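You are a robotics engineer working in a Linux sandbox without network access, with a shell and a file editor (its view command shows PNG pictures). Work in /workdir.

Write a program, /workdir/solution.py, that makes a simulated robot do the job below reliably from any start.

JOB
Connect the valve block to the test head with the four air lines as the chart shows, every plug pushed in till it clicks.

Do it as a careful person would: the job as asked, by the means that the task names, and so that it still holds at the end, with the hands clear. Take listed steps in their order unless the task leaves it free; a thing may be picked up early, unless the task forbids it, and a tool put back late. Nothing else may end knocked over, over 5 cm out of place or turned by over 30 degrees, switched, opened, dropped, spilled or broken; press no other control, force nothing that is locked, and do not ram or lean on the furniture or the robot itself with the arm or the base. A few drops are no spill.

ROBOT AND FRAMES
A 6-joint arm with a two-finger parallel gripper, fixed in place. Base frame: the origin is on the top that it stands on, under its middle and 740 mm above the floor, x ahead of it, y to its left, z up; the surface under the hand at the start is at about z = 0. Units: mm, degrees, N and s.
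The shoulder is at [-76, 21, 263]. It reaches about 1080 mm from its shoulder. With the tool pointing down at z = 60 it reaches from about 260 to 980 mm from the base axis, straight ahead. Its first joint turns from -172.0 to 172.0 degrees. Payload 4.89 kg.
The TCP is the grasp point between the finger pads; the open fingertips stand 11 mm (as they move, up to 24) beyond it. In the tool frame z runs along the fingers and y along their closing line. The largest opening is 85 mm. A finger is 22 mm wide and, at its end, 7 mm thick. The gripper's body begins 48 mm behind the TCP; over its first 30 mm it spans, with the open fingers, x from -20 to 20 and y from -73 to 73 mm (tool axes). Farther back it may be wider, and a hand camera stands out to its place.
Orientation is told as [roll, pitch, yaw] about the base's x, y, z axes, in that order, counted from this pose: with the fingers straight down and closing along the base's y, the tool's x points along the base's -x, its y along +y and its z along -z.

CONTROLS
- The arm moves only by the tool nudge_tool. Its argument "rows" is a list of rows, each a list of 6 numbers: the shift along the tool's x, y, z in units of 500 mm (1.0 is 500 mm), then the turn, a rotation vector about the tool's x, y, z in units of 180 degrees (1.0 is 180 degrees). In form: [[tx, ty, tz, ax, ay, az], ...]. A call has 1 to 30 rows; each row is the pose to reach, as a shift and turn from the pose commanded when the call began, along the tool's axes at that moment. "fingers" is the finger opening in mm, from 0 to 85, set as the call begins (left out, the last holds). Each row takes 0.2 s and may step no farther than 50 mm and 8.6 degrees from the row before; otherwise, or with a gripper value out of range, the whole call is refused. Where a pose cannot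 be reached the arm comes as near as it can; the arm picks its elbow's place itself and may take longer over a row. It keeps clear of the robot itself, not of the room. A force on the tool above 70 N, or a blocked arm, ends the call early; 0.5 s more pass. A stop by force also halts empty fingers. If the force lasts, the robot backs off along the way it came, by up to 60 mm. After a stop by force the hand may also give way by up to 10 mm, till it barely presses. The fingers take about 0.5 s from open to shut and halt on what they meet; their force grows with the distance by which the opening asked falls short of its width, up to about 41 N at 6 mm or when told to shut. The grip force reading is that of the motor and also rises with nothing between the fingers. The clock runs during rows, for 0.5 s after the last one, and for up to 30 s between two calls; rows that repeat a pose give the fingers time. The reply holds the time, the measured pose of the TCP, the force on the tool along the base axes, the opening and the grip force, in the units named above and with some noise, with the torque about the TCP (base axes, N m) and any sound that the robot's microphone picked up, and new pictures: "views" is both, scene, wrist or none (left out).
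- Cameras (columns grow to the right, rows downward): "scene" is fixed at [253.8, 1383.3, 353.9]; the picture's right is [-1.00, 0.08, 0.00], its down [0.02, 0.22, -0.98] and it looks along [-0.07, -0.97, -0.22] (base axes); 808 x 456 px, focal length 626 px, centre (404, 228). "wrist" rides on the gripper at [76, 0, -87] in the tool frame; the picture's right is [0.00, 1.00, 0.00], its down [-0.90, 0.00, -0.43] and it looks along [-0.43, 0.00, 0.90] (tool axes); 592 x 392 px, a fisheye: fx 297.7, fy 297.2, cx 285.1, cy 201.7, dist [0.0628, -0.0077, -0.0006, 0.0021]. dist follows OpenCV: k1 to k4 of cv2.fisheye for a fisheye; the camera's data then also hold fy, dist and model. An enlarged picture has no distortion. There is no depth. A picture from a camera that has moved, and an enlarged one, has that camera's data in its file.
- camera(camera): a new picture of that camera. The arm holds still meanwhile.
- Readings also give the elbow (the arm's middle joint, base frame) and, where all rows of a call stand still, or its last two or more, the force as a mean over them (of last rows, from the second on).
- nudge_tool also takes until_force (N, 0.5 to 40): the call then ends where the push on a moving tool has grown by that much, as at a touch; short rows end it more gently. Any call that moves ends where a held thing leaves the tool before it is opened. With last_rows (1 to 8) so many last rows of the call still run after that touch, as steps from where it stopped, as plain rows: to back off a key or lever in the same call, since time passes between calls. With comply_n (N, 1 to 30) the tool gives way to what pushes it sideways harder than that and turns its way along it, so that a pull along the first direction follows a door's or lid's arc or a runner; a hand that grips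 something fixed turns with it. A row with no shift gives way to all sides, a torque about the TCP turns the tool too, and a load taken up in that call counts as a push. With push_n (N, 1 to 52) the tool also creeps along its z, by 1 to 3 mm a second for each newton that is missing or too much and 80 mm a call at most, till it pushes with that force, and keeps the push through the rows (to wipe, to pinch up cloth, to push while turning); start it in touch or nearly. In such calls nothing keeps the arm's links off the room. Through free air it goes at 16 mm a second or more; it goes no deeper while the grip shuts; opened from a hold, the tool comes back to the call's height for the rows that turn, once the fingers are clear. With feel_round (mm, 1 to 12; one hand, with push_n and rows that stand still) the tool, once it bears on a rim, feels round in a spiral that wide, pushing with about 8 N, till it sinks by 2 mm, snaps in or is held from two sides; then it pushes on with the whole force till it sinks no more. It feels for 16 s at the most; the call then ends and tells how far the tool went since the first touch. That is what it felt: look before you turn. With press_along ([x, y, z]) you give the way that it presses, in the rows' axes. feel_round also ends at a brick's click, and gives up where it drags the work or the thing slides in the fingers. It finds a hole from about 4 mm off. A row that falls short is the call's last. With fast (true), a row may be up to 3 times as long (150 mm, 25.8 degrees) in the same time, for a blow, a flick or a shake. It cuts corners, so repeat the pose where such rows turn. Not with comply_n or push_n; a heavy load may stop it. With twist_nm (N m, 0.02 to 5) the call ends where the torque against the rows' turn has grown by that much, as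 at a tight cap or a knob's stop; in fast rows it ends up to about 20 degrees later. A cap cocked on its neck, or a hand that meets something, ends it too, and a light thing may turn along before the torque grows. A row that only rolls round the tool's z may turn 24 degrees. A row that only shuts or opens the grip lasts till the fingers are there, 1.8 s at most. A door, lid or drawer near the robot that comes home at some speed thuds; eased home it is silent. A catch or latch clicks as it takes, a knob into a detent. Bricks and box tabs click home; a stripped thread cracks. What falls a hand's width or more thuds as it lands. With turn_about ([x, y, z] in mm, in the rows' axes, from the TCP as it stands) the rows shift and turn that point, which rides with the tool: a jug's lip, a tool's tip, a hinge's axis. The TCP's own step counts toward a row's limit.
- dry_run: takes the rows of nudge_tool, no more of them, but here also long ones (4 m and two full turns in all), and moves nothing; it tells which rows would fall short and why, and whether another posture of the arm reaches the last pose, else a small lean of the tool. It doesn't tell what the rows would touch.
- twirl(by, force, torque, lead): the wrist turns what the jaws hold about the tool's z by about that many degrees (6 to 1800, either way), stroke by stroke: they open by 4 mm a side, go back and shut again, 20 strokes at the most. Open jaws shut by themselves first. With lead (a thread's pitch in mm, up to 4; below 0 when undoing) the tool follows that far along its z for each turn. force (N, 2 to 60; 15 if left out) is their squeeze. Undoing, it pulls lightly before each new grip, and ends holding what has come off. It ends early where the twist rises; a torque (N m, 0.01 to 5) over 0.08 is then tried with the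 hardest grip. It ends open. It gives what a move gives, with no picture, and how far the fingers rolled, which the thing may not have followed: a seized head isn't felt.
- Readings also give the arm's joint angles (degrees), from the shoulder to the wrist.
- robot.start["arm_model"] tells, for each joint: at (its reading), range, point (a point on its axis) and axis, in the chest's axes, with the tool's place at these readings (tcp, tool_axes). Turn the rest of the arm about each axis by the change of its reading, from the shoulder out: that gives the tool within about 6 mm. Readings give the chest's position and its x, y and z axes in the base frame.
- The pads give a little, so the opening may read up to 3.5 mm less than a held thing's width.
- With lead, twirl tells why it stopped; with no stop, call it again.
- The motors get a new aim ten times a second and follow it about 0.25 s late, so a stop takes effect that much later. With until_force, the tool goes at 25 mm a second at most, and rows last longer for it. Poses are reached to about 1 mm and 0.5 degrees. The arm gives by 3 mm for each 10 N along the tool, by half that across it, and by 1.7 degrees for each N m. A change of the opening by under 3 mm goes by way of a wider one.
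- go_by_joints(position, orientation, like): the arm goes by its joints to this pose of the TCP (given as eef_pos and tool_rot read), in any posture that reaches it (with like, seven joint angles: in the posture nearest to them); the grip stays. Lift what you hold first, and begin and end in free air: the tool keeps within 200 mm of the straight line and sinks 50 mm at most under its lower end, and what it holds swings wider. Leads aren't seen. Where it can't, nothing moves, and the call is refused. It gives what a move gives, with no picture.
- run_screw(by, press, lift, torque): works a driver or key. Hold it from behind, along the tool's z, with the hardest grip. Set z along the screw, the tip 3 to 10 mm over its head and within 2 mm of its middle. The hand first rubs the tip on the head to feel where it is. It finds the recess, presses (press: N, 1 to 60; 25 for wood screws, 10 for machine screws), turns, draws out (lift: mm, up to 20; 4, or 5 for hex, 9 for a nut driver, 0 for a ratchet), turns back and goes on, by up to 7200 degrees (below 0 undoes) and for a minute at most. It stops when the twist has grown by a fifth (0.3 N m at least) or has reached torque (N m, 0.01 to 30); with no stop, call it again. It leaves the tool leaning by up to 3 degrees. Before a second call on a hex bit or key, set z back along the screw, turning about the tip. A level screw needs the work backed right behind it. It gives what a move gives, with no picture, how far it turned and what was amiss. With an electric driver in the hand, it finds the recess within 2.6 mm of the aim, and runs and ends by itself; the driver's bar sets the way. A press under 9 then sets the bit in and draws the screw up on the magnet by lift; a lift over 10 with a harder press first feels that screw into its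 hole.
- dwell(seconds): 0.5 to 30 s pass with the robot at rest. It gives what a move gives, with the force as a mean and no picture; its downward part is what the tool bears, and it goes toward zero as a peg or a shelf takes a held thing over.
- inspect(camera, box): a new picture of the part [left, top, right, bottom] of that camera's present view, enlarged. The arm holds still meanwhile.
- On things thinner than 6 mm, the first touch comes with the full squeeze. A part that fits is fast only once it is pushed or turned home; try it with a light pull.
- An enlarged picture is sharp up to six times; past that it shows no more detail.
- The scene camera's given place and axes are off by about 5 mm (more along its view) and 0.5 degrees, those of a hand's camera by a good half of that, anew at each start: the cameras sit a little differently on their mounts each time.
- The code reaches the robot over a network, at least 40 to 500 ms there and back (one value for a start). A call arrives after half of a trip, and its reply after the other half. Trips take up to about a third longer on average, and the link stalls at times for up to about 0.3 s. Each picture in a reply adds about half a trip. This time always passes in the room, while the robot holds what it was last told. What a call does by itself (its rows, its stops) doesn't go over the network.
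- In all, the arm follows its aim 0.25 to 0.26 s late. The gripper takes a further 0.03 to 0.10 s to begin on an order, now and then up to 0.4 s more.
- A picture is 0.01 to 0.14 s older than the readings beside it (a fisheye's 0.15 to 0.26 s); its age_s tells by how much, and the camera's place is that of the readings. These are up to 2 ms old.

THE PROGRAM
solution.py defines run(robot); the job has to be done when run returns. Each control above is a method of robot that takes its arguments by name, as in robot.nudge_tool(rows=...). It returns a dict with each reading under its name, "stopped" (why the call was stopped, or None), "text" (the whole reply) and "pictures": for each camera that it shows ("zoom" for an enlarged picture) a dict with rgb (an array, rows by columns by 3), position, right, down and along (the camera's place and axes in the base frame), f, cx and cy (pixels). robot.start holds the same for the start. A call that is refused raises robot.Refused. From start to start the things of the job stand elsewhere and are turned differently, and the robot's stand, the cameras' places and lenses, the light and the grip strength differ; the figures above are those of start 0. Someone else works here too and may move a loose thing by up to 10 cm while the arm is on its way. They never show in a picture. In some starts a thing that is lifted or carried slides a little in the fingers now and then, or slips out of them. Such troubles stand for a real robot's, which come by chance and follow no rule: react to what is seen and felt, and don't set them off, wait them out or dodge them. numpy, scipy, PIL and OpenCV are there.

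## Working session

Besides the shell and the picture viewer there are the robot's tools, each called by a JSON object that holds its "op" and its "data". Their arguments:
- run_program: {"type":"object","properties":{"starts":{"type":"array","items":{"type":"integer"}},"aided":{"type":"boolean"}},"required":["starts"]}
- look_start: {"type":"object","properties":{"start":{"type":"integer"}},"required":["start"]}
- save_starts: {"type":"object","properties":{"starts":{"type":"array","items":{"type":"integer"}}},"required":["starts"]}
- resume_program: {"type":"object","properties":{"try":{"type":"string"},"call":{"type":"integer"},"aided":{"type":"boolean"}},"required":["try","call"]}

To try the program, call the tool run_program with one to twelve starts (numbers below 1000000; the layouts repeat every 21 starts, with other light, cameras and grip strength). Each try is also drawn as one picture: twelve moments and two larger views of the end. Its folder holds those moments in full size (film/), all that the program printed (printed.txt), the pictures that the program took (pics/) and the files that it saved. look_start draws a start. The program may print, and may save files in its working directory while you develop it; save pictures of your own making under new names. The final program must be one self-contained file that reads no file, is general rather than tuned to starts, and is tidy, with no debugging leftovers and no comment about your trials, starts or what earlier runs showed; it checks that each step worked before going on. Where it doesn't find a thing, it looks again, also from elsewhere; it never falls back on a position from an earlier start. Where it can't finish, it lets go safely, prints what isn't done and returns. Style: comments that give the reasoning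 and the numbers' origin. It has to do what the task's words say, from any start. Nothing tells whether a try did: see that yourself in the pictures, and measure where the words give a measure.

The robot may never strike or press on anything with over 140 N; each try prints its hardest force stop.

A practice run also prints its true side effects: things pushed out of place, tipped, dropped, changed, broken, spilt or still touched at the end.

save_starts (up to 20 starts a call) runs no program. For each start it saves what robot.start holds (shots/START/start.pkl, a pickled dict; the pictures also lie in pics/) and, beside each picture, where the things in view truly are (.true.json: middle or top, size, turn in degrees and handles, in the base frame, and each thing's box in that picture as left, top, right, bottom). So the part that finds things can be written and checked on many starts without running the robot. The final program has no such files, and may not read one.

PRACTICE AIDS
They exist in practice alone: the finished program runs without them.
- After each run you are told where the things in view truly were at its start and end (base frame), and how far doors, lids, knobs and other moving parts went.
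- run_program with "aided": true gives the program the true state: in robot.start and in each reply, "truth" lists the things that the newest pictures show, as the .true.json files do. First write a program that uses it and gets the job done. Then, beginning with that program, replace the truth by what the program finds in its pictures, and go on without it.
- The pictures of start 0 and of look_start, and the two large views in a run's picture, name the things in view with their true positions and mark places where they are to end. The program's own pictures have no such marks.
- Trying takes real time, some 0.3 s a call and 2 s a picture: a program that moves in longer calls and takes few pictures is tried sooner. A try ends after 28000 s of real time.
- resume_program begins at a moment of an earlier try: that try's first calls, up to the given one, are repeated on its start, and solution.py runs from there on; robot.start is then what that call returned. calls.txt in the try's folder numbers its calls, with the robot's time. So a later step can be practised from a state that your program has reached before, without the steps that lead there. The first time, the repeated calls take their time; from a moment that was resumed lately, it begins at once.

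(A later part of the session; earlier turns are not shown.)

```bash
cd /workdir; cat src/p1_base.py src/p2*.py
```

```text
"""Connect a valve block to a test head with four air lines, as a chart shows.

The ports are found and then measured from near by, the chart is read, and one
plug after the other is looked for, picked up, measured in the fingers and
pushed in till it clicks.  A plug that can't be gripped where it lies is first
brought into the open by its hose.

Units are mm, degrees and N.  Once the ports are known, all places are in the
bench frame: origin on the table under the leftmost port, x to the right along
the ports, y into the ports, z up.
"""
import dataclasses
import functools
import itertools

import cv2
import numpy as np
from scipy import ndimage
from scipy.optimize import least_squares, linear_sum_assignment
from scipy.sparse import coo_matrix
from scipy.sparse.csgraph import connected_components, dijkstra
from scipy.spatial import cKDTree
from scipy.spatial.transform import Rotation

X, Y, Z = np.eye(3)
TOOL_DOWN = np.diag([-1.0, 1.0, -1.0])  # the tool's axes at orientation [0, 0, 0]


class Trouble(Exception):
    """A step that can't be done; the text says which."""


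def unit(v):
    v = np.asarray(v, float)
    return v / np.maximum(np.linalg.norm(v, axis=-1, keepdims=True), 1e-9)


def norm(v):
    return np.linalg.norm(v, axis=-1)


def wrap(angle):
    return (angle + 180.0) % 360.0 - 180.0


def turn(axis, angle):
    return Rotation.from_rotvec(np.asarray(axis) * angle, degrees=True).as_matrix()


def turn_between(a, b):
    """The rotation vector (degrees, in a's axes) that takes orientation a to b."""
    return Rotation.from_matrix(a.T @ b).as_rotvec(degrees=True)


def direction(heading, pitch=0.0):
    h, p = np.radians(heading), np.radians(pitch)
    return np.array([np.cos(h) * np.cos(p), np.sin(h) * np.cos(p), np.sin(p)])


def heading_of(v):
    return np.degrees(np.arctan2(v[1], v[0]))


def pitch_of(v):
    return np.degrees(np.arctan2(v[2], np.hypot(v[0], v[1])))


def hand(heading, lean=0.0, roll=0.0):
    """Tool axes with the camera behind, looking toward `heading`; the fingers
    point `lean` degrees ahead of straight down."""
    angles = [heading, -lean, roll]
    return Rotation.from_euler("ZYX", angles, degrees=True).as_matrix() @ TOOL_DOWN


def hand_angles(R):
    heading, lean, roll = Rotation.from_matrix(R @ TOOL_DOWN).as_euler("ZYX", degrees=True)
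    return np.array([heading, -lean, roll])


def spaced(poses, step, angle):
    """The same path with no step longer than `step` mm or `angle` degrees."""
    path = [poses[0]]
    for k, (p1, R1) in enumerate(poses[1:], 2):
        p0, R0 = path[-1]
        w = turn_between(R0, R1)
        n = int(np.ceil(max(norm(p1 - p0) / step, norm(w) / angle) - 1e-3))
        n = max(n, int(k == len(poses) and len(path) == 1))
        path += [(p0 + (p1 - p0) * i / n, R0 @ turn(w, i / n)) for i in range(1, n + 1)]
    return path


# ---------------------------------------------------------------- pictures

class View:
    """A picture with its camera's place (pos) and axes (rows right, down, along)."""

    def __init__(self, picture):
        self.rgb = np.asarray(picture["rgb"])
        self.pos = np.array(picture["position"], float)
        self.axes = np.array([picture[k] for k in ("right", "down", "along")], float)
        self.f = np.array([picture["f"], picture.get("fy", picture["f"])], float)
        self.centre = np.array([picture["cx"], picture["cy"]], float) - 0.5
        self.dist = picture["dist"] if picture.get("model") == "fisheye" else None
        self.size = np.array(self.rgb.shape[1::-1])

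    def moved(self, pos, axes):
        other = object.__new__(View)
        other.__dict__.update(self.__dict__, pos=pos, axes=axes)
        return other

    def corrected(self, error):
        """With the mounting error (shift, rotation vector; camera axes) taken out."""
        return self.moved(self.pos + error[:3] @ self.axes, turn(error[3:], 1).T @ self.axes)

    def in_frame(self, origin, axes):
        return self.moved((self.pos - origin) @ axes, self.axes @ axes)

    def _stretch(self, t):
        k, t2 = self.dist, t * t
        return 1 + t2 * (k[0] + t2 * (k[1] + t2 * (k[2] + t2 * k[3])))

    def project(self, points):
        q = (np.asarray(points, float) - self.pos) @ self.axes.T
        if self.dist is None:
            scale = 1 / np.maximum(q[..., 2], 1e-3)
        else:
            r = np.hypot(q[..., 0], q[..., 1]) + 1e-9
            t = np.arctan2(r, q[..., 2])
            scale = t * self._stretch(np.minimum(t, 1.4)) / r
        return self.centre + self.f * q[..., :2] * scale[..., None]

    def rays(self, pixels):
        m = (np.asarray(pixels, float) - self.centre) / self.f
        if self.dist is None:
            return unit(np.concatenate([m, np.ones_like(m[..., :1])], -1)) @ self.axes
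        r = norm(m)[..., None] + 1e-9
        t = r
        for _ in range(10):
            t = r / self._stretch(t)
        return np.concatenate([m / r * np.sin(t), np.cos(t)], -1) @ self.axes

    def on_plane(self, pixels, offset, normal=Z):
        d = self.rays(pixels)
        return self.pos + d * ((offset - self.pos @ normal) / (d @ normal))[..., None]

    def inside(self, pixels, margin=0):
        return np.all((pixels >= margin) & (pixels <= self.size - 1 - margin), -1)

    def pixel_size(self, points):
        """The width (mm) that one pixel covers at these points."""
        return norm(np.asarray(points) - self.pos) / self.f[0]

    def patch(self, middle, across, up, half, step):
        """The picture's content on a plane, squared up; also each pixel's offsets."""
        a, b = np.meshgrid(np.arange(-half[0], half[0] + 1e-6, step),
                           -np.arange(-half[1], half[1] + 1e-6, step))
        uv = self.project(middle + a[..., None] * across + b[..., None] * up)
        uv = uv.astype(np.float32)
        image = cv2.remap(self.rgb, uv[..., 0], uv[..., 1], cv2.INTER_CUBIC)
        return image.astype(np.float32), a, b


def sample(image, pixels, order=1):
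    coords = [pixels[..., 1].ravel(), pixels[..., 0].ravel()]
    values = ndimage.map_coordinates(image, coords, order=order, mode="nearest")
    return values.reshape(pixels.shape[:-1])


# ---------------------------------------------------------------- the arm

class Kinematics:
    """Joint angles for a tool pose, in closed form, from the robot's own arm model.

    It keeps to the arm's usual posture: elbow up, wrist outward.
    """

    def __init__(self, start):
        model = start["arm_model"]
        at = np.array(model["point"], float) + start["chest position"]
        axis = np.array(model["axis"], float)
        tcp = np.array(model["tcp"], float) + start["chest position"]

        def flat(v):
            return norm(v - axis[1] * (v @ axis[1]))

        self.shoulder = np.array([at[0, 0], at[0, 1], at[1, 2]])
        self.upper, self.fore = flat(at[3] - at[1]), flat(at[4] - at[3])
        self.tool = (tcp - at[5]) @ axis[6]
        wrist = tcp - self.tool * axis[6]
        self.offset = (wrist - self.shoulder) @ axis[1]
        self.link = (at[5] - wrist) @ axis[5]
        self.limits = np.array(model["range"], float)
        self.chain = list(zip(at, axis, model["at"]))
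        self.first_pose = tcp, np.array(model["tool_axes"], float).T

    def pose_at(self, joints):
        """The tool's pose at these joint readings."""
        p, R = self.first_pose
        for (point, axis, first), angle in zip(self.chain[::-1], joints[::-1]):
            moved = turn(axis, angle - first)
            p, R = point + moved @ (p - point), moved @ R
        return p, R

    def solve(self, p, R):
        """The seven joint readings and points along the wrist's housings, or None."""
        wrist = p - self.tool * R[:, 2]
        d = wrist - self.shoulder
        r = np.hypot(d[0], d[1])
        if r < self.offset + 30:
            return None
        q1 = np.arctan2(d[1], d[0]) - np.arcsin(self.offset / r)
        out = np.array([np.cos(q1), np.sin(q1), 0.0])
        left = np.array([-out[1], out[0], 0.0])
        link = unit(np.cross(left, R[:, 2]))
        d = d + self.link * link
        span = np.hypot(d @ out, d[2])
        bend = (span ** 2 - self.upper ** 2 - self.fore ** 2) / (2 * self.upper * self.fore)
        if abs(bend) > 1:
            return None
        q4 = np.arccos(bend)
        q2 = np.arctan2(d @ out, d[2]) - np.arctan2(self.fore * np.sin(q4), self.upper + self.fore * bend)
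        q5 = q2 + q4 - np.arctan2(link[2], -link @ out)
        q6 = np.arccos(np.clip(R[:, 2] @ left, -1, 1))
        q7 = np.arctan2(np.cross(link, R[:, 0]) @ R[:, 2], link @ R[:, 0])
        q = np.degrees([q1, q2, 0.0, q4, q5, q6, q7])
        middle = self.limits.mean(1)
        joint = wrist + self.link * link
        elbow = self.shoulder + self.upper * (np.sin(q2) * out + np.cos(q2) * Z)
        end = joint - self.offset * left
        points = [wrist, joint, joint - 0.5 * self.offset * left, end, 0.7 * end + 0.3 * elbow]
        return middle + wrap(q - middle), np.array(points)


class Arm:
    """The robot, with poses and pictures told in the working frame."""

    def __init__(self, robot):
        self.robot = robot
        self.kinematics = Kinematics(robot.start)
        self.origin, self.axes = np.zeros(3), np.eye(3)
        self.camera_error = np.zeros(6)
        self.heard = []
        self.take(robot.start)
        self.picture = robot.start["pictures"]["wrist"]
        self.mount = View(self.picture).in_frame(self.p, self.R)  # the hand's camera in the tool's axes

    def take(self, reply):
        self.reply = reply
        base = Rotation.from_euler("xyz", reply["tool_rot"], degrees=True).as_matrix()
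        self.p = (np.array(reply["eef_pos"]) - self.origin) @ self.axes
        self.R = self.axes.T @ base @ TOOL_DOWN
        self.force = np.array(reply.get("mean force", reply["ft_force"])) @ self.axes
        self.gap = reply["finger_gap"]
        self.joints = np.array(reply["joint angles"])
        self.stopped = reply["stopped"] or next((key for key in reply if "out of reach" in key), None)
        if reply.get("heard"):
            self.heard.append(str(reply["heard"]))

    @property
    def pose(self):
        return self.p, self.R

    def set_frame(self, origin, axes):
        self.origin, self.axes = origin, axes
        self.take(dict(self.reply, heard=None))

    def to_base(self, p):
        return self.origin + np.asarray(p) @ self.axes.T

    def from_base(self, p):
        return (np.asarray(p) - self.origin) @ self.axes

    def solve(self, p, R):
        """Joint angles and wrist points of a pose that is clear of all joint stops."""
        found = self.kinematics.solve(self.to_base(p), self.axes @ R)
        if found is None:
            return None
        q, points = found
        # Margins: the model is good to about a degree; a straight elbow or
        # wrist makes the tool's motion jerky.
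        margin = np.array([5, 5, 0, 6, 4, 5, 4])
        low, high = self.kinematics.limits.T
        if np.any(q < low + margin) or np.any(q > high - margin) or q[3] < 18 or not 20 < abs(q[5]) < 160:
            return None
        if q[3] > np.interp(q[4], (50, 90, 110), (128, 146, 158)):  # the hand would meet the upper arm
            return None
        return q, self.from_base(points)

    def unfold(self):
        """Bring an arm that is in any other posture into the usual one.  It is stretched,
        which lifts the hand over the stand's post, stood upright, and only then swung round."""
        usual = self.kinematics.solve(self.to_base(self.p), self.axes @ self.R)
        if usual is not None and np.abs(usual[0] - self.joints).max() < 10:
            return
        first, lean, last = self.joints[0], np.clip(self.joints[1], -60, 60), self.joints[5:]
        for goal in ([first, lean, 0, 20, 100, *last], [first, 0, 0, 20, 100, *last],
                     [0, 0, 0, 20, 100, 90, 0], [0, 0, 0, 90, 90, 90, 0]):
            # In steps of 25 degrees the tool stays near enough to a straight line for the robot.
            for joints in np.linspace(self.joints, goal, int(np.abs(goal - self.joints).max() / 25) + 2)[1:]:
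                p, R = self.kinematics.pose_at(joints)
                angles = Rotation.from_matrix(R @ TOOL_DOWN).as_euler("xyz", degrees=True).tolist()
                self.take(self.robot.go_by_joints(position=p.tolist(), orientation=angles, like=joints.tolist()))

    def joints_allow(self, poses):
        """Whether all poses are in reach without a joint running over its stop."""
        last = None
        for pose in poses:
            found = self.solve(*pose)
            if found is None or (last is not None and np.abs(found[0] - last).max() > 90):
                return False
            last = found[0]
        return True

    def robot_allows(self, poses):
        """The robot's own check, which also knows where the arm would meet itself."""
        picks = np.unique(np.linspace(0, len(poses) - 1, 30).round().astype(int))
        reply = self.robot.dry_run(rows=self.rows([poses[k] for k in picks]))
        return "would fall short" not in reply["text"]

    def rows(self, poses):
        """The poses as the robot takes them.  A turn runs on past 180 degrees without a jump."""
        rows, last = [], np.zeros(3)
        for p, R in poses:
            w = turn_between(self.R, R)
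            last = min(w, w - 360 * unit(w), key=lambda option: norm(option - last))
            rows.append([*((p - self.p) @ self.R / 500), *(last / 180)])
        return np.array(rows).tolist()

    def follow(self, poses, step=45.0, angle=8.0, hold=0, views="none", **options):
        """Go through the poses; False if the robot ended the motion early.  The rows are
        reckoned from the measured pose, so each call makes good what the last one missed."""
        path = spaced([self.pose, *poses], step, angle)[1:]
        path += path[-1:] * hold
        while path:
            # A call starts from the pose reached, which may be a little off the path.
            path = spaced([self.pose, path[0]], 49.0, 8.5)[1:] + path[1:]
            count = next((k for k, (_, R) in enumerate(path[:30]) if norm(turn_between(self.R, R)) > 165), 30)
            part, path = path[:count], path[count:]
            self.take(self.robot.nudge_tool(rows=self.rows(part), views="none" if path else views, **options))
            if self.stopped:
                return False
        return True

    def go(self, p=None, R=None, **options):
        return self.follow([(self.p if p is None else p, self.R if R is None else R)], **options)

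    def feel(self, poses, force, step):
        """Go through the poses till something pushes back this hard; False if it does.
        A jolt of the arm itself can set that stop off too, so the motion is taken up
        again for as long as it gains ground and nothing presses."""
        path = spaced([self.pose, *poses], step, 8.0)[1:]
        for attempt in range(5):
            before, load = self.p, self.force
            if self.follow(path, step, until_force=force):
                return True
            if (attempt and norm(self.p - before) < 0.3 * step) or norm(self.force - load) > 0.6 * force:
                break
            off = [norm(p - self.p) + norm(turn_between(self.R, R)) for p, R in path]
            path = path[min(np.argmin(off) + 1, len(path) - 1):]
        return False

    def route(self, start, end, height, bulge=0.0, spin=None):
        """Poses from start to end by way of this height, round the robot's base.  The
        hand turns by `spin`, or else the way that keeps the last joint off its stop."""
        (p0, R0), (p1, R1) = start, end
        axis = self.from_base(self.kinematics.shoulder) * (1, 1, 0)
        a0 = hand_angles(R0)
        change = wrap(hand_angles(R1) - a0)
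        ends = [self.kinematics.solve(self.to_base(p), self.axes @ R) for p, R in (start, end)]
        if spin is None and all(e is not None for e in ends):
            dq = ends[1][0] - ends[0][0]
            spin = dq[0] - dq[6]
        change[0] += 360 * np.round(((spin or 0) - change[0]) / 360)
        r0, r1 = norm((p0 - axis)[:2]), norm((p1 - axis)[:2])
        b0, swing = heading_of(p0 - axis), wrap(heading_of(p1 - axis) - heading_of(p0 - axis))
        z0, z1 = max(p0[2], height), max(p1[2], height)
        n = int(max((norm(p1 - p0) + 2 * bulge) / 40, norm(change) / 7.5)) + 1
        across = [(axis + (r0 + (r1 - r0) * t + bulge * np.sin(np.pi * t)) * direction(b0 + swing * t)
                   + (z0 + (z1 - z0) * t) * Z, hand(*(a0 + change * t))) for t in np.linspace(0, 1, n + 1)]
        return spaced([start, *across, end], 45.0, 8.0)

    def camera_pose(self, place, heading, lean):
        """The tool pose that puts the hand's camera at this place."""
        R = hand(heading, lean)
        return np.asarray(place, float) - R @ self.mount.pos, R

    def raw_view(self, picture):
        """A fresh picture of the hand's camera in the base frame.  The camera's place is
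        taken from the tool's, as its own reading is off from that by a mm or two."""
        view = View(picture)
        return view.moved(self.to_base(self.p + self.R @ self.mount.pos), view.axes)

    def rectified(self, view):
        """A raw view in the working frame, without the camera's mounting error."""
        return view.corrected(self.camera_error).in_frame(self.origin, self.axes)

    def view(self, picture):
        return self.rectified(self.raw_view(picture))

    def look(self, poses=(), **options):
        """Go through the poses and take a picture.  The fisheye's pictures are up to
        0.26 s old and the arm settles late, hence two rows at rest."""
        if not self.follow(list(poses) or [self.pose], hold=2, views="wrist", **options):
            self.go(hold=2, views="wrist")
        self.picture = self.reply["pictures"]["wrist"]
        return self.view(self.picture)

    def zoom(self, camera, picture, pixels, margin, least):
        """An enlarged picture of the part of `picture` that holds these pixels."""
        size = np.array(picture["rgb"].shape[1::-1])
        low, high = pixels.min(0) - margin, pixels.max(0) + margin
        half = np.minimum(np.maximum(high - low, least), size) / 2
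        middle = np.clip((low + high) / 2, half, size - half)
        box = [int(round(v)) for v in (*(middle - half), *(middle + half))]
        return self.robot.inspect(camera=camera, box=box)["pictures"]["zoom"]


# ---------------------------------------------------------------- keeping clear

# The fixed hardware as boxes (x, y and z from .. to), measured from pictures.
BLOCKS = np.array([
    [-42, 162, -2, 60, 0, 6], [188, 392, -2, 60, 0, 6],            # foot plates
    [-22, 142, 0, 55, 0, 76], [-60, -22, 18, 38, 32, 50],          # valve block, silencer
    [-15, 135, 13, 58, 76, 99], [-15, 135, 31, 58, 99, 116],       # valves with their buttons, coils
    [208, 375, 0, 58, 0, 76], [224, 358, 7, 53, 76, 94],           # head block, plates
    [266, 316, 8, 52, 94, 138], [247, 348, 4, 56, 136, 161],       # swivel, arm
    [346, 422, 10, 52, 132, 164], [279, 305, 17, 44, 161, 177]], float)  # jaws, knob
# The robot's own stand, in its base frame: plate, foot, first joint, post.
STAND = np.array([[-140, 145, -210, 110, 65, 100], [-100, 110, -150, 80, 0, 65],
                  [-20, 140, -80, 80, 100, 330], [-135, -65, -190, -120, 0, 1500]], float)
TABLE_FRONT, TABLE_LEFT, TABLE_RIGHT = -258.0, -430.0, 760.0
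TABLE = np.array([[TABLE_LEFT - 20, TABLE_RIGHT + 40, TABLE_FRONT - 4, 500, -90, 0]])  # with its apron
WRIST_RADII = np.array([52, 55, 65, 80, 80])  # of the housings, from the hand to the forearm
TIP, HALF_PAD = 24.0, 11.0  # the shut fingers' reach beyond the TCP, and half their width


def box_distance(points, boxes):
    """Each point's distance from the nearest box; below 0 inside one."""
    sides, p = boxes.T[:, :, None].astype(np.float32), points.reshape(-1, 3).T[:, None].astype(np.float32, order="C")
    out = np.maximum(sides[::2] - p, p - sides[1::2])
    d = np.sqrt((np.maximum(out, 0) ** 2).sum(0)) + np.minimum(out.max(0), 0)
    return d.min(0).reshape(points.shape[:-1])


def hand_boxes(gap):
    """The hand in its own axes, at this opening; the first six are the tapered fingers."""
    g = gap / 2
    tip = np.interp(gap, [0, 14, 30, 60, 85], [24, 24, 23.2, 19, 12])
    return np.array([
        [-11, 11, g, g + 7, tip - 7, tip], [-11, 11, -g - 7, -g, tip - 7, tip],
        [-11, 11, g, g + 10, tip - 15, tip - 7], [-11, 11, -g - 10, -g, tip - 15, tip - 7],
        [-11, 11, g, g + 14.5, -22, tip - 15], [-11, 11, -g - 14.5, -g, -22, tip - 15],
        [-15, 15, -g - 33, g + 33, -35, -22], [-18, 18, -g / 2 - 49, g / 2 + 49, -52, -35],  # linkage
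        [-20, 20, -g / 5 - 65, g / 5 + 65, -78, -52],
        [-32, 32, -45, 45, -100, -78], [-38, 38, -38, 38, -200, -100],         # body
        [-56, -30, -18, 18, -129, -84], [30, 100, -13, 13, -123, -85]], float)  # socket, camera


@functools.lru_cache(None)
def hand_points(gap):
    """Points along the edges of the hand's boxes."""
    points = []
    for box in hand_boxes(gap):
        ticks = [np.linspace(a, b, int((b - a) / 18) + 2) for a, b in box.reshape(3, 2)]
        grid = np.stack(np.meshgrid(*ticks), -1).reshape(-1, 3)
        points.append(grid[((grid == box[::2]) | (grid == box[1::2])).sum(1) >= 2])
    return np.concatenate(points)


def from_edge(places):
    """How far places are inside the table's open edges."""
    x, y = places[..., 0], places[..., 1]
    return np.minimum(y - TABLE_FRONT, np.minimum(x - TABLE_LEFT, TABLE_RIGHT - x))


def over_table(p, R, gap):
    """The hand's distance from the table."""
    return box_distance(p + hand_points(round(gap)) @ R.T, TABLE).min()


class Room:
    """What the arm has to keep clear of, and ways round it."""

    def __init__(self, arm):
        self.arm = arm
        self.chart = None  # (origin, axes, box), once it is found
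        self.lines = {}  # for each colour balls (x, y, z, radius) along the line, as last seen
        self.margin = 50.0  # until the blocks are measured from near by

    def distance(self, points):
        """From the fixed things, the table apart."""
        d = np.minimum(box_distance(points, BLOCKS), box_distance(self.arm.to_base(points), STAND))
        if self.chart is not None:
            origin, axes, box = self.chart
            d = np.minimum(d, box_distance((points - origin) @ axes, box))
        return d

    def clearance(self, p, R, gap):
        """The least distance of hand and wrist from the fixed things; -inf out of reach."""
        found = self.arm.solve(p, R)
        if found is None:
            return -np.inf
        wrist = np.minimum(self.distance(found[1]), found[1][:, 2]) - WRIST_RADII
        return min(self.distance(p + hand_points(round(gap)) @ R.T).min(), wrist.min())

    def balls(self, but=None):
        return np.concatenate([np.zeros((0, 4))] + [b for colour, b in self.lines.items() if colour != but])

    def passable(self, path, gap, carrying=None):
        """Whether the hand keeps its margin from everything along the path, or near
        the path's ends at least as far as it is there.  `carrying` is the colour of a
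        line in the hand and points on it, in the hand's axes."""
        if not self.arm.joints_allow(path[1:]):
            return False
        colour, load = carrying or (None, None)
        balls = self.balls(but=colour)

        def room_at(p, R):
            near = balls[norm(balls[:, :3] - p) < 200]
            d = np.min(box_distance((near[:, :3] - p) @ R, hand_boxes(gap)) - near[:, 3],
                       initial=min(self.clearance(p, R, gap), over_table(p, R, gap)))
            return d if load is None else min(d, self.distance(p + load @ R.T).min())

        path = spaced(path, 20.0, 8.0)
        ends = [(p, room_at(p, R) - 2) for p, R in (path[0], path[-1])]
        for p, R in path[1:]:
            needed = min([self.margin] + [d + 0.1 * max(norm(p - end) - 40, 0) for end, d in ends if d > -np.inf])
            if room_at(p, R) < needed:
                return False
        return True

    def ways(self, start, end, gap, spin=None, carrying=None):
        """Clear paths between two poses, the lowest and most direct first."""
        lowest = min(start[0][2], end[0][2])
        for bulge, height in itertools.product((0, 90, 180), [0] + [h for h in (125, 170, 230, 320) if h > lowest]):
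            path = self.arm.route(start, end, height, bulge, spin)
            if self.passable(path, gap, carrying):
                yield path[1:]

    def way_to(self, pose, gap):
        """A clear path of the empty hand from where it is to this pose, or None."""
        if self.clearance(*pose, gap) < 3:
            return None
        for path in itertools.islice(self.ways(self.arm.pose, pose, max(gap, self.arm.gap)), 6):
            if self.arm.robot_allows(path):
                return path
        return None

    def look_from(self, places, target, headings, gap=85):
        """Take a picture of `target` from the first of these camera places that the
        hand can get to; None if there is none."""
        for place, heading in itertools.product(places, headings):
            way = np.asarray(target, float) - place
            # The fingers cover the picture from 10 degrees beyond its middle, which is
            # itself 25 degrees beyond their direction: aim the fingers 20 degrees short.
            lean = np.degrees(np.arctan2(way @ direction(heading), -way[2])) - 20
            pose = self.arm.camera_pose(place, heading, lean)
            clear = min(self.clearance(*pose, gap), over_table(*pose, gap)) > self.margin
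            path = self.way_to(pose, gap) if clear else None
            if path is not None:
                return self.arm.look(path, fingers=gap)
        return None

    def around(self, place, reach=160):
        """This camera place, and then others near it for when it is out of reach."""
        out = unit((place - self.arm.from_base(self.arm.kinematics.shoulder)) * (1, 1, 0))
        shifts = [a * out + b * Z for a in (0, 0.3, -0.3, 0.6, -0.6, 1, -1) for b in (0, -0.3, -0.6)]
        return [place + reach * s for s in sorted(shifts, key=norm)]
```

```bash
cd /workdir; cat src/p6_grips.py
```

```text
# ---------------------------------------------------------------- where to grip

# Depths of a stem's tip in its port: lined up in front of it, and pushed home.
LINED_UP, HOME = -22.0, STEM_END - BODY_HALF
CARRY_HEIGHT = 75.0  # of a carried plug: over the lines that are plugged in
PLUG_WIDTH, HOSE_WIDTH, RELEASE = 2 * BODY_RADIUS, 2 * HOSE_RADIUS, 26.0


def at_depth(port, depth, lift=0.0, roll=0.0):
    """A plug in line with the port, its tip this far inside it."""
    return Plug(PORTS[port] + (depth - STEM_END) * Y + lift * Z, Y, roll=roll)


def in_mouth(plug, port):
    """Whether the plug's stem sticks in this port, home or not."""
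    off = plug.middle + STEM_END * plug.axis - PORTS[port]
    return norm(off[::2]) < 10 and off[1] > -2 and plug.axis[1] > 0.8


def hold(reverse, lean, depth=6.0, front=BODY_HALF - 3.0):
    """The hand's pose in the frame of a plug.

    The fingers lean toward the stem, which keeps the hand off the blocks.  Their
    lowest corner is `depth` under the axis (1 mm over the table) and their foremost
    one `front` ahead of the middle (3 mm off the block, once the plug is home).  With
    `reverse` the camera is over the stem rather than the hose; that takes a half turn
    off the last joint."""
    sin, cos = np.sin(np.radians(lean)), np.cos(np.radians(lean))
    p = np.array([front - TIP * sin - HALF_PAD * cos, 0, TIP * cos + HALF_PAD * abs(sin) - depth])
    return p, hand(180, -lean) if reverse else hand(0, lean)


def holding(plug, grip):
    frame = plug.frame
    return plug.middle + frame @ grip[0], frame @ grip[1]


def backed_off(pose, by):
    return pose[0] - by * pose[1][:, 2], pose[1]


def raised(pose, by):
    return pose[0] + by * Z, pose[1]


def finger_room(pose, balls, width):
    """The best (room, opening, sideways shift) for putting the fingers round a thing of
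    this width among these balls.  What lies between the fingers would be gripped too."""
    p, R = pose
    local = (balls[:, :3] - p) @ R
    near = norm(local[:, :2]) < np.maximum(50, 45 - local[:, 2])
    choices = []
    for play, shift in ((6, 0), (4, 0), (4, 2), (4, -2), (2.5, 0), (2.5, 1), (2.5, -1)):
        opening = width + 2 * play
        boxes = hand_boxes(opening)
        boxes[:6:2, 2] = -opening / 2
        room = np.min(box_distance(local[near] - shift * Y, boxes) - balls[near, 3], initial=12.0)
        choices.append((min(room, 2.0) + 0.25 * (play - abs(shift)), room, opening, shift))
    return max(choices)[1:]


def flat(points):
    """Places on the table as complex numbers; what hangs off its front is folded out."""
    return points[..., 0] + 1j * (points[..., 1] + np.minimum(points[..., 2], 0))


def coil(course):
    """By how many degrees a line turns to the left in all; 0 if it is less than a U."""
    headings = np.degrees(np.unwrap(np.angle(np.diff(flat(course[::5])))))
    total = headings[-1] - headings[0]
    return total * (abs(total) > 130)


def against_blocks(points, before):
    """How deep places on the table (complex) have got into the blocks since they were at
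    `before`, and the way out.  What was deep inside already lies on top of a block."""
    ways = np.array([-1, 1, -1j, 1j])
    sides = BLOCKS[[2, 6], :4] * (-1, 1, -1, 1) + HOSE_RADIUS
    out, earlier = ((p[..., None, None] * ways.conj()).real - sides for p in (points, before))
    side = earlier.argmax(-1)
    depth = -np.take_along_axis(out, side[..., None], -1)[..., 0] * ((out.max(-1) < 0) & (earlier.max(-1) > -15))
    return depth.sum(-1), (ways[side] * (depth > 0)).sum(-1)


def dragged(course, held, shifts, spins, tied, rest=0, aloft=False):
    """How a line moves if it is gripped at course[held] and shifted (complex) and turned,
    step by step, and then left to itself for `rest` steps.  `shifts` and `spins` have a
    row for each step and a column for each move to be tried; the result has 15 points
    along the line for each of these.  With `aloft` its first end is in the air on the way.

    The hose is a springy rod that rubs on the table, except near the fingers, which lift
    it.  As measured on moved lines, its stiffness outweighs that friction over 140 mm,
    and slight bends stay.  It slides along the blocks.  Each step is the least sum of
    bending and rubbing, found by reweighted least squares; it is good to about 15 mm."""
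    n, moves = 15, shifts.shape[1]
    at, link = np.linspace(0, len(course) - 1, n), LINE_LENGTH / (n - 1)
    start, pivot = np.interp(at, np.arange(len(course)), flat(course)), flat(course[held])
    lengths, pinned = np.abs(np.diff(start)), np.argsort(np.abs(at - held))[:2]
    # The unknowns are the first point's x and y and the links' headings.
    x = np.tile([start[0].real, start[0].imag, *np.unwrap(np.angle(np.diff(start)))], (moves, 1))
    bend = np.diff(np.eye(n + 1)[2:], axis=0)
    spring = 140.0 ** 3 / link ** 2 * bend.T @ bend
    weight = np.array([2.5] + [1] * (n - 2) + [2.5])  # plugs are heavier than hose
    points, slid, bent = np.tile(start, (moves, 1)), np.full((moves, n), 8.0), np.full((moves, n - 2), 0.05)
    history = []
    for step in range(len(shifts) + rest):
        aims, fixed, rubbing, before = points.copy(), np.zeros(n, bool), weight, x
        fixed[-2:] = tied
        if step < len(shifts):
            fixed[pinned] = True
            aims[:, pinned] = (pivot + shifts[step, :, None]
                               + np.outer(np.exp(1j * np.radians(spins[step])), start[pinned] - pivot))
            rubbing = weight * np.where((np.abs(at - held) < 14) | (aloft & (at < held)), 0.02, 1)
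        for _ in range(3):
            links = lengths * np.exp(1j * x[:, 2:])
            slopes = np.concatenate([np.broadcast_to([1, 1j], (moves, n, 2)),
                                     1j * links[:, None] * np.tri(n, n - 1, -1)], 2)
            weighed = slopes.conj().swapaxes(1, 2) * np.where(fixed, 30.0, rubbing / slid)[:, None]
            sticking = (bend.T * (9000 / link / bent)[:, None]) @ bend
            depth, way = against_blocks(points, aims)
            outward = (way.conj()[..., None] * slopes).real.swapaxes(1, 2)
            pull = ((weighed @ (aims - points)[..., None]).real - spring @ x[..., None]
                    - sticking @ (x - before)[..., None] + 5 * outward @ depth[..., None])
            stiffness = (weighed @ slopes).real + spring + sticking + 5 * outward @ outward.swapaxes(1, 2)
            x = x + np.linalg.solve(stiffness, pull)[..., 0]
            points = np.cumsum(np.column_stack([x[:, :2] @ (1, 1j), lengths * np.exp(1j * x[:, 2:])]), 1)
            slid, bent = np.maximum(np.abs(points - aims), 0.7), np.maximum(np.abs((x - before) @ bend.T), 0.01)
        history.append(points)
    history = np.array(history)
    return np.stack([history.real, history.imag, np.full(history.shape, BODY_RADIUS)], -1)


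def front_of(points, xs):
    """At each of these x, the y of the foremost of these points near it; inf where there is none."""
    points = points.reshape(-1, 3)
    return np.where(np.abs(xs[:, None] - points[:, 0]) < 22, points[:, 1], np.inf).min(1)


@dataclasses.dataclass
class Task:
    """One end of a line and the port that it has to go into."""
    line: Line
    port: int
    plug: Plug  # None if it isn't seen
    course: np.ndarray  # of the line, from this end
    tied: bool  # whether the other end is plugged in
    towed: list = ()  # where the plug lay before each earlier tow
    under: list = ()  # the lines that lie on this one

    def spin(self, axis):
        """The turn that lines up a plug with this axis.  Where it is nearly a half turn,
        it goes the way that leaves the line as a plain U."""
        usual = -30 if self.port < 4 else 30
        return usual + wrap(90 - heading_of(axis) - usual)

    def shut_in(self):
        """Whether this end lies on the blocks, behind them, or so close in front of them that
        plugs in the ports would cover it."""
        return -45 < self.course[0, 0] < 395 and self.course[0, 1] > -50

    def hanging(self):
        """Whether this end hangs down off the table while the other one holds the line."""
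        return self.tied and self.course[0, 2] < -30

    def slack(self, held, places):
        """How much of the hose is to spare if course[held] is taken to these places.  It
        can bend from 25 mm behind the middle of the plug that is home."""
        spare = LINE_LENGTH - 10 * held - 25 - norm(places - self.course[-1] + 25 * Y)
        return np.where(self.tied, spare, np.inf)

    def swing_height(self, held, goals):
        """How high over these goals course[held] is carried, so that a hanging end comes up:
        even held level, it droops by its whole length."""
        heights = np.arange(40, 10 * held + 41, 10)
        return 30 + 10 * np.maximum((self.slack(held, goals[:, None] + heights[:, None] * Z) > 25).sum(1), 1)

    def slipping(self):
        """Whether the line hangs off the table with nothing but friction to hold it."""
        return not self.tied and self.course[:, 2].min() < -20

    def wound(self):
        """Whether the line is loose and bent to a U.  It springs open at a touch then."""
        return not self.tied and coil(self.course) != 0

    def outcome(self):
        """The shapes that the line takes on its way into the port."""
        shift = flat(at_depth(self.port, HOME).middle) - flat(self.course[0])
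        spin = self.spin(self.course[0] - self.course[3] if self.plug is None else self.plug.axis)
        t = np.linspace(0, 1, 8)[1:]  # it is carried to 42 mm short of home, and goes in from there
        shifts, spins = np.append(t * (shift - 42j), [shift - 20j, shift]), np.append(t, [1, 1]) * spin
        return dragged(self.course, 0, shifts[:, None], spins[:, None], self.tied)[:, 0]


@dataclasses.dataclass
class Tow:
    """A way to bring a plug into the open."""
    thing: Plug  # what is gripped: a piece of hose, or the plug itself
    width: float
    balls: np.ndarray  # what lies round it
    lift: float
    slack: callable  # of the line with this thing at given places
    height: float  # over the place where it is put down
    shift: np.ndarray = None
    spin: float = 0.0
    score: float = 0.0  # 40 at best
    partial: bool = False  # whether a second tow will be needed
    after: np.ndarray = None  # the line's shape


@dataclasses.dataclass
class Pick:
    """A way to pick something up and take it somewhere."""
    grip: tuple  # the hand's pose in the frame of what it holds
    pose: tuple  # of the hand, as it grips
    opening: float
    room: float  # between the fingers and other lines
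    path: list = None  # of the hand from there on


class Planner:
    def __init__(self, room):
        self.room, self.arm = room, room.arm
        self.grips = [self.grips_for(port) for port in range(8)]

    def fits(self, port, grip, roll):
        """Whether hand and wrist stay clear of the blocks on the way into this port, even
        if a plug that slides in the fingers lets them go 4 mm too far."""
        p, R = holding(at_depth(port, HOME, roll=roll), grip)
        body = hand_points(RELEASE)[hand_points(RELEASE)[:, 2] < -15]
        return (self.room.clearance(p, R, RELEASE) > 1 and self.room.distance(p + 4 * Y + body @ R.T).min() > 5
                and self.room.clearance(*backed_off((p, R), 45), RELEASE) > 5
                and all(self.room.clearance(*holding(at_depth(port, -30, lift, roll), grip), 14) > 5
                        for lift in (0, CARRY_HEIGHT - PORT_Z)))

    def grips_for(self, port):
        """(grip, roll) for this port, the most upright first: of either kind, the most
        upright one that fits and one that leans 10 degrees more."""
        found = []
        for reverse, lean, roll in sorted(itertools.product((False, True), range(18, 43, 4), (0, 12, -12, 24, -24)),
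                                          key=lambda c: 6 * c[0] + c[1] + 0.5 * abs(c[2])):
            leans = [other for kind, other, _ in found if kind == reverse]
            wanted = not leans or (len(leans) == 1 and lean >= leans[0] + 10)
            if wanted and self.fits(port, hold(reverse, lean), roll):
                found.append((reverse, lean, roll))
        return [(hold(reverse, lean), roll) for reverse, lean, roll in found]

    def reach(self, thing, grip, balls, width, least, skew=0):
        """The pick of a plug or a piece of hose with this grip; None if the hand can't get
        there, or if the fingers would have less than `least` room.  With `skew` the hand
        comes askew by that angle, and the fingers turn the thing as they shut."""
        pose = holding(dataclasses.replace(thing, axis=turn(Z, skew) @ thing.axis), grip)
        if self.room.clearance(*pose, width) < -1:
            return None
        # Leaning fingers cover up to 30 mm of the thing's length.
        room, opening, shift = finger_room(pose, balls, width + 30 * np.tan(np.radians(abs(skew))))
        over = min(over_table(*pose, gap) for gap in (14, opening))
        if room < least or over < -1.5:
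            return None
        pose = raised((pose[0] + shift * pose[1][:, 1], pose[1]), max(0.5 - over, 0))
        if any(self.room.clearance(*at, opening) < 1.5 for at in (pose, backed_off(pose, 20), backed_off(pose, 45))):
            return None
        return Pick(grip, pose, opening, room)

    def turnable(self, pick, end, spin):
        """Whether the joints let the hand go from the pick to the pose `end`, turning by `spin`."""
        return self.arm.joints_allow([pick.pose] + self.arm.route(raised(pick.pose, 25), end, 0, 0, spin))

    def carry(self, pick, colour, end, spin, lift, slack=None):
        """The path that lifts what was picked and takes it to the hand's pose `end`.  `slack`
        tells how much hose is to spare with it at given places; the path doesn't pull on that."""
        p, R = pick.grip
        load = (np.array([[STEM_END, 0, 0], [0, 0, -BODY_RADIUS], [0, 0, 0]]) - p) @ R
        for up in (raised(pick.pose, lift), raised(pick.pose, 25), backed_off(pick.pose, 35)):
            if min(self.room.clearance(*pose, 14) for pose in spaced([pick.pose, up], 12.0, 8.0)[1:]) < 4:
                continue
            for path in self.room.ways(up, end, 14, spin, (colour, load)):
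                spare = [0] if slack is None else slack(np.array([p + R @ load[2] for p, R in [pick.pose, up] + path]))
                if min(spare) > min(spare[0], 5) - 5:
                    return [up] + path
        return None

    def to_port(self, task, plug, balls, least, with_path=False):
        """The ways to pick this plug up and line it up with its port."""
        port, spin = task.port, task.spin(plug.axis)
        for grip, roll in self.grips[port]:
            lined_up = holding(at_depth(port, LINED_UP, roll=roll), grip)
            if in_mouth(plug, port):
                pick = self.reach(dataclasses.replace(plug, roll=roll), grip, balls, PLUG_WIDTH, least - 2)
                if pick is not None:
                    yield dataclasses.replace(pick, path=[(pick.pose[0] - 16 * Y, pick.pose[1]), lined_up])
                continue
            pick = self.reach(plug, grip, balls, PLUG_WIDTH, least)
            over = holding(at_depth(port, -30, CARRY_HEIGHT - PORT_Z, roll), grip)
            if pick is None or not self.turnable(pick, over, spin):
                continue
            if with_path:
                pick.path = self.carry(pick, task.line.colour, over, spin, max(CARRY_HEIGHT - plug.middle[2], 35))
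                if pick.path is None:
                    continue
                pick.path += [raised(lined_up, 12), lined_up]
            yield pick

    def tow_picks(self, tow, least):
        """The ways to grip what is to be towed, the surest first.  A tow needs no exact grip, so
        in a tight place the hand may come askew.  A plug can also be held by either end of
        its body, or by its upper half: then the fingers stay over the hoses beside it, and the
        hand can roll away from a block without a finger meeting the table."""
        upright, is_plug = -pitch_of(tow.thing.axis), tow.width == PLUG_WIDTH
        depth = 6.0 if is_plug or tow.thing.middle[2] > 18 else 3.0
        leans = [(lean, 8 * np.sin(np.radians(lean)))
                 for lean in dict.fromkeys((round(upright / 2), round(upright), 22, -22))]
        choices = [(*lean, depth, 0, 0) for lean in leans]
        choices += [(0, ahead, depth, 0, 0) for ahead in (9, -9, 16, -16) if is_plug]
        choices += [(*lean, depth, skew, 0) for skew in (15, -15, 30, -30) for lean in leans]
        choices += [(0, ahead, 1.0, 0, 0) for ahead in (0, 12, -12) if is_plug]
        choices += [(*lean, 2.5, skew, roll) for skew in (0, 15, -15, 30, -30) for roll in (12, -12)
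                    for lean in leans if is_plug]
        for (lean, ahead, depth, skew, roll), reverse in itertools.product(choices, (False, True)):
            thing, grip = dataclasses.replace(tow.thing, roll=roll), hold(reverse, lean, depth, HALF_PAD + ahead)
            pick = self.reach(thing, grip, tow.balls, tow.width, least - 2 * (depth < 2), skew)
            if pick is not None:
                yield pick

    def to_drop(self, tow, picks, colour, with_path=True):
        """Those of the picks with which the thing can be put down again, just over other lines."""
        place, heading = (tow.thing.middle + tow.shift) * (1, 1, 0), heading_of(tow.thing.axis) + tow.spin
        goal = Plug(place + 19 * Z, direction(heading))
        for pick in picks:
            down = holding(goal, pick.grip)
            over = raised(down, tow.height)
            if (self.room.clearance(*down, RELEASE) < 8 or finger_room(down, self.room.balls(but=colour), 14)[0] < 0
                    or not self.turnable(pick, over, tow.spin)):
                continue
            path = self.carry(pick, colour, over, tow.spin, tow.lift, tow.slack) if with_path else []
            if path is not None:
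                yield dataclasses.replace(pick, path=path + [down])

    def openness(self, places, others=()):
        """How far plugs at these places are from the nearest thing that hinders a grip:
        the hand's half width from the blocks, the table's edges, the ends of the arm's
        reach, other lines.  More than 40 mm is of no further use."""
        x, y = places[..., 0], places[..., 1]
        radius = norm((places - self.arm.from_base(self.arm.kinematics.shoulder))[..., :2])
        d = [self.room.distance(places + 90 * Z) - 55, self.room.distance(places + 150 * Z) - 55,
             self.room.distance(places) - 25, from_edge(places) - 10,
             0.3 * np.abs(x - 175) - y - 40, radius - 290, 900 - radius]
        if len(others):
            d.append(cKDTree(others[:, :2]).query(places[..., :2])[0])
        return np.minimum(np.min(d, 0), 40)

    def tow_spots(self, task, least):
        """(place along the course, tow, picks) for the three spots nearest to the plug
        where the line can be gripped, and for the farthest one."""
        places = (0, *range(5, 45, 2)) if task.tied else (0, *range(5, 52, 2), len(task.course) - 1)
        near = list(itertools.islice(self.grippable(task, places, least), 3))
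        beyond = [k for k in places[::-1] if len(near) == 3 and k >= near[-1][0] + 4]
        return near + list(itertools.islice(self.grippable(task, beyond, least), 1))

    def grippable(self, task, places, least):
        """The spots among these places along the course, at least 40 mm apart."""
        line, course, last = task.line, task.course, np.inf
        others, whole = self.room.balls(but=line.colour), line.balls()
        for k in places:
            if 0 < k < len(course) - 1:
                thing, width = line.piece(course[k]), HOSE_WIDTH
                own = whole[norm(whole[:, :3] - course[k - 4:k + 5, None]).min(0) > 9]
            else:
                thing = next((plug for plug in line.plugs if norm(plug.middle - course[k]) < 1), None)
                width, own = PLUG_WIDTH, line.balls(but=thing)
            if thing is None or abs(pitch_of(thing.axis)) > 60 or abs(k - last) < 4:
                continue
            # An end that lies over the blocks or hangs off the table needs more lift.
            top = course[:k + 1 if task.tied else None, 2]
            lift = max(35 if top.min() > -5 else 100, top.max() + 30 - thing.middle[2])
            slack = functools.partial(task.slack, k)
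            tow = Tow(thing, width, np.concatenate([others, own]), lift, slack, max(22, 0.6 * lift))
            picks = list(itertools.islice(self.tow_picks(tow, least), 12))
            if picks:
                last = k
                yield k, tow, picks

    def tow_gain(self, task, tow, after, others):
        """The worth of each of these shapes that a tow may leave the line in."""
        if task.wound() and tow.width == PLUG_WIDTH:  # it is enough to draw its ends apart
            span = np.minimum(norm(after[:, -1] - after[:, 0]), 0.8 * LINE_LENGTH)
            return 0.5 * (span - norm(task.course[-1] - task.course[0]))
        # A free plug is best; a free piece of hose near it at least allows a better tow.
        return (self.openness(after, others) - np.append(0, 30 + 4 * np.arange(14))).max(1)

    def tow_risk(self, task, held, goals, shapes, others):
        """What may go wrong as task.course[held] is taken to each of the goals, in the
        units of `tow_gain`; `shapes` are the line's on the way."""
        course, after = task.course, shapes[-1]
        # A line that falls off the table is lost.  The farther a part moves, the less
        # certain is where it ends.
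        edge = from_edge(shapes[-3:]).min(0) - 10 - 0.25 * np.abs(flat(after) - flat(shapes[0]))
        risk = 0.2 * np.maximum(25 - edge, 0).sum(1)
        inside = self.room.distance(shapes[::2, :, :-2]) < -2  # a hose that is bent round a block may snag
        risk += 10 * (inside.any(0) & ~inside[0]).sum(1)
        if course[0, 1] < 0:  # a stem that is driven against a block's face sticks there
            tips = shapes[:, :, 0] + STEM_END * unit(shapes[:, :, 0] - shapes[:, :, 1])
            risk += 2 * np.maximum(-self.room.distance(tips + 10 * Z) - 5, 0).max(0)
        if not task.tied:  # the other plug has to be gripped too
            risk += 0.4 * np.maximum(self.openness(course[-1]) - self.openness(after[:, -1]), 0)
        if task.hanging():  # what is still below the edge when the hand is highest stays there
            raised_by = np.hypot(task.swing_height(held, goals), 0.6 * (goals[:, 1] - TABLE_FRONT))
            return risk + np.maximum(10 * held + 20 - raised_by, 0)
        for other in task.under:  # carried across a hose that lies on it, the line gets wrapped round that
            ways = np.linspace(course[held], goals, 30)[..., :2]
            across = np.maximum.accumulate(cKDTree(other.solid[:, :2]).query(ways)[0] < 6)
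            risk += 0.15 * across.mean(0) * norm(goals - course[held])
        if held > 8 and len(others):
            # A plug that trails over the table catches on hoses.
            risk += 3 * (cKDTree(others[:, :2]).query(shapes[1:, :, 0, :2])[0] < 15).sum(0)
            # A hose that is pushed along buckles if another one lies on it.
            if cKDTree(others[:, :3]).query(course[:held] + HOSE_WIDTH * Z)[0].min() < 4:
                risk += 0.4 * np.maximum((after[:, 0] - course[0]) @ unit(course[0] - course[3]), 0)
        # A plug that tows haven't moved springs back, or other hoses hold it.  It needs a long
        # pull, and from far off one along its own hose.
        futile = sum(norm(place - course[0]) < 30 for place in task.towed)
        drawn = norm(goals - course[held - 8]) - 80 if held > 8 else norm(goals - course[held])
        return risk + futile * 0.25 * np.clip(150 - drawn, 0, 150)

    def tows(self, task, least, price):
        """(tow, pick) for moves that promise to leave the plug where it can be picked, the
        best first.  price(shapes) is taken off the score of a move with these shapes."""
        course, colour = task.course, task.line.colour
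        others = self.room.balls(but=colour)
        turns = (0, -30, 30, -60, 60) + (-90, 90, -120, 120) * bool(task.hanging())
        moves = np.array([(length, heading, spin) for length in (0, 45, 80, 125, 180, 250, 320)
                          for heading in range(0, 360, 20 if length else 360) for spin in turns][1:])
        options = []
        for k, tow, picks in self.tow_spots(task, least):
            shifts = np.array([length * direction(heading) for length, heading, _ in moves])
            goals = (tow.thing.middle + shifts) * (1, 1, 0) + BODY_RADIUS * Z
            foremost = np.clip(course[k, 1], TABLE_FRONT + 30, TABLE_FRONT + 70)
            fine = (self.openness(goals) > -10) & (goals[:, 1] > foremost)
            if task.tied:  # the plug and the bend behind it take up some of the length
                fine &= norm(goals - course[-1] + 50 * Y) < LINE_LENGTH - 10 * k - 85
            if not fine.any():
                continue
            shifts, spins, goals = shifts[fine], moves[fine, 2], goals[fine]
            heights = task.swing_height(k, goals) if task.hanging() else np.full(len(goals), tow.height)
            t = np.linspace(0, 1, 8)[1:, None]
            shapes = dragged(course, k, t * (shifts @ (1, 1j, 0)), t * spins, task.tied, 2, task.hanging())
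            score = self.tow_gain(task, tow, shapes[-1], others) - self.tow_risk(task, k, goals, shapes, others)
            score -= 0.4 * k + 0.05 * norm(shifts) + 0.1 * np.abs(spins)  # small moves from near by are surer
            options += [(dataclasses.replace(tow, shift=shifts[j], spin=spins[j], score=score[j] - price(shapes[:, j]),
                                             height=heights[j], after=shapes[-1, j]), picks)
                        for j in np.argsort(-score)[:25]]
        while options:
            tow, picks = options.pop(np.argmax([option[0].score for option in options]))
            plug = Plug(tow.after[0], unit(tow.after[0] - tow.after[1]))
            if tow.partial or task.wound() or any(self.to_port(task, plug, others, 1.0)):
                for pick in itertools.islice(self.to_drop(tow, picks, colour, False), 1):
                    yield tow, pick
            else:  # a second tow will be needed, and the same one again if the plug has hardly moved
                penalty = 25 + max(40 - norm(plug.middle - course[0]), 0)
                options.append((dataclasses.replace(tow, score=tow.score - penalty, partial=True), picks))
```

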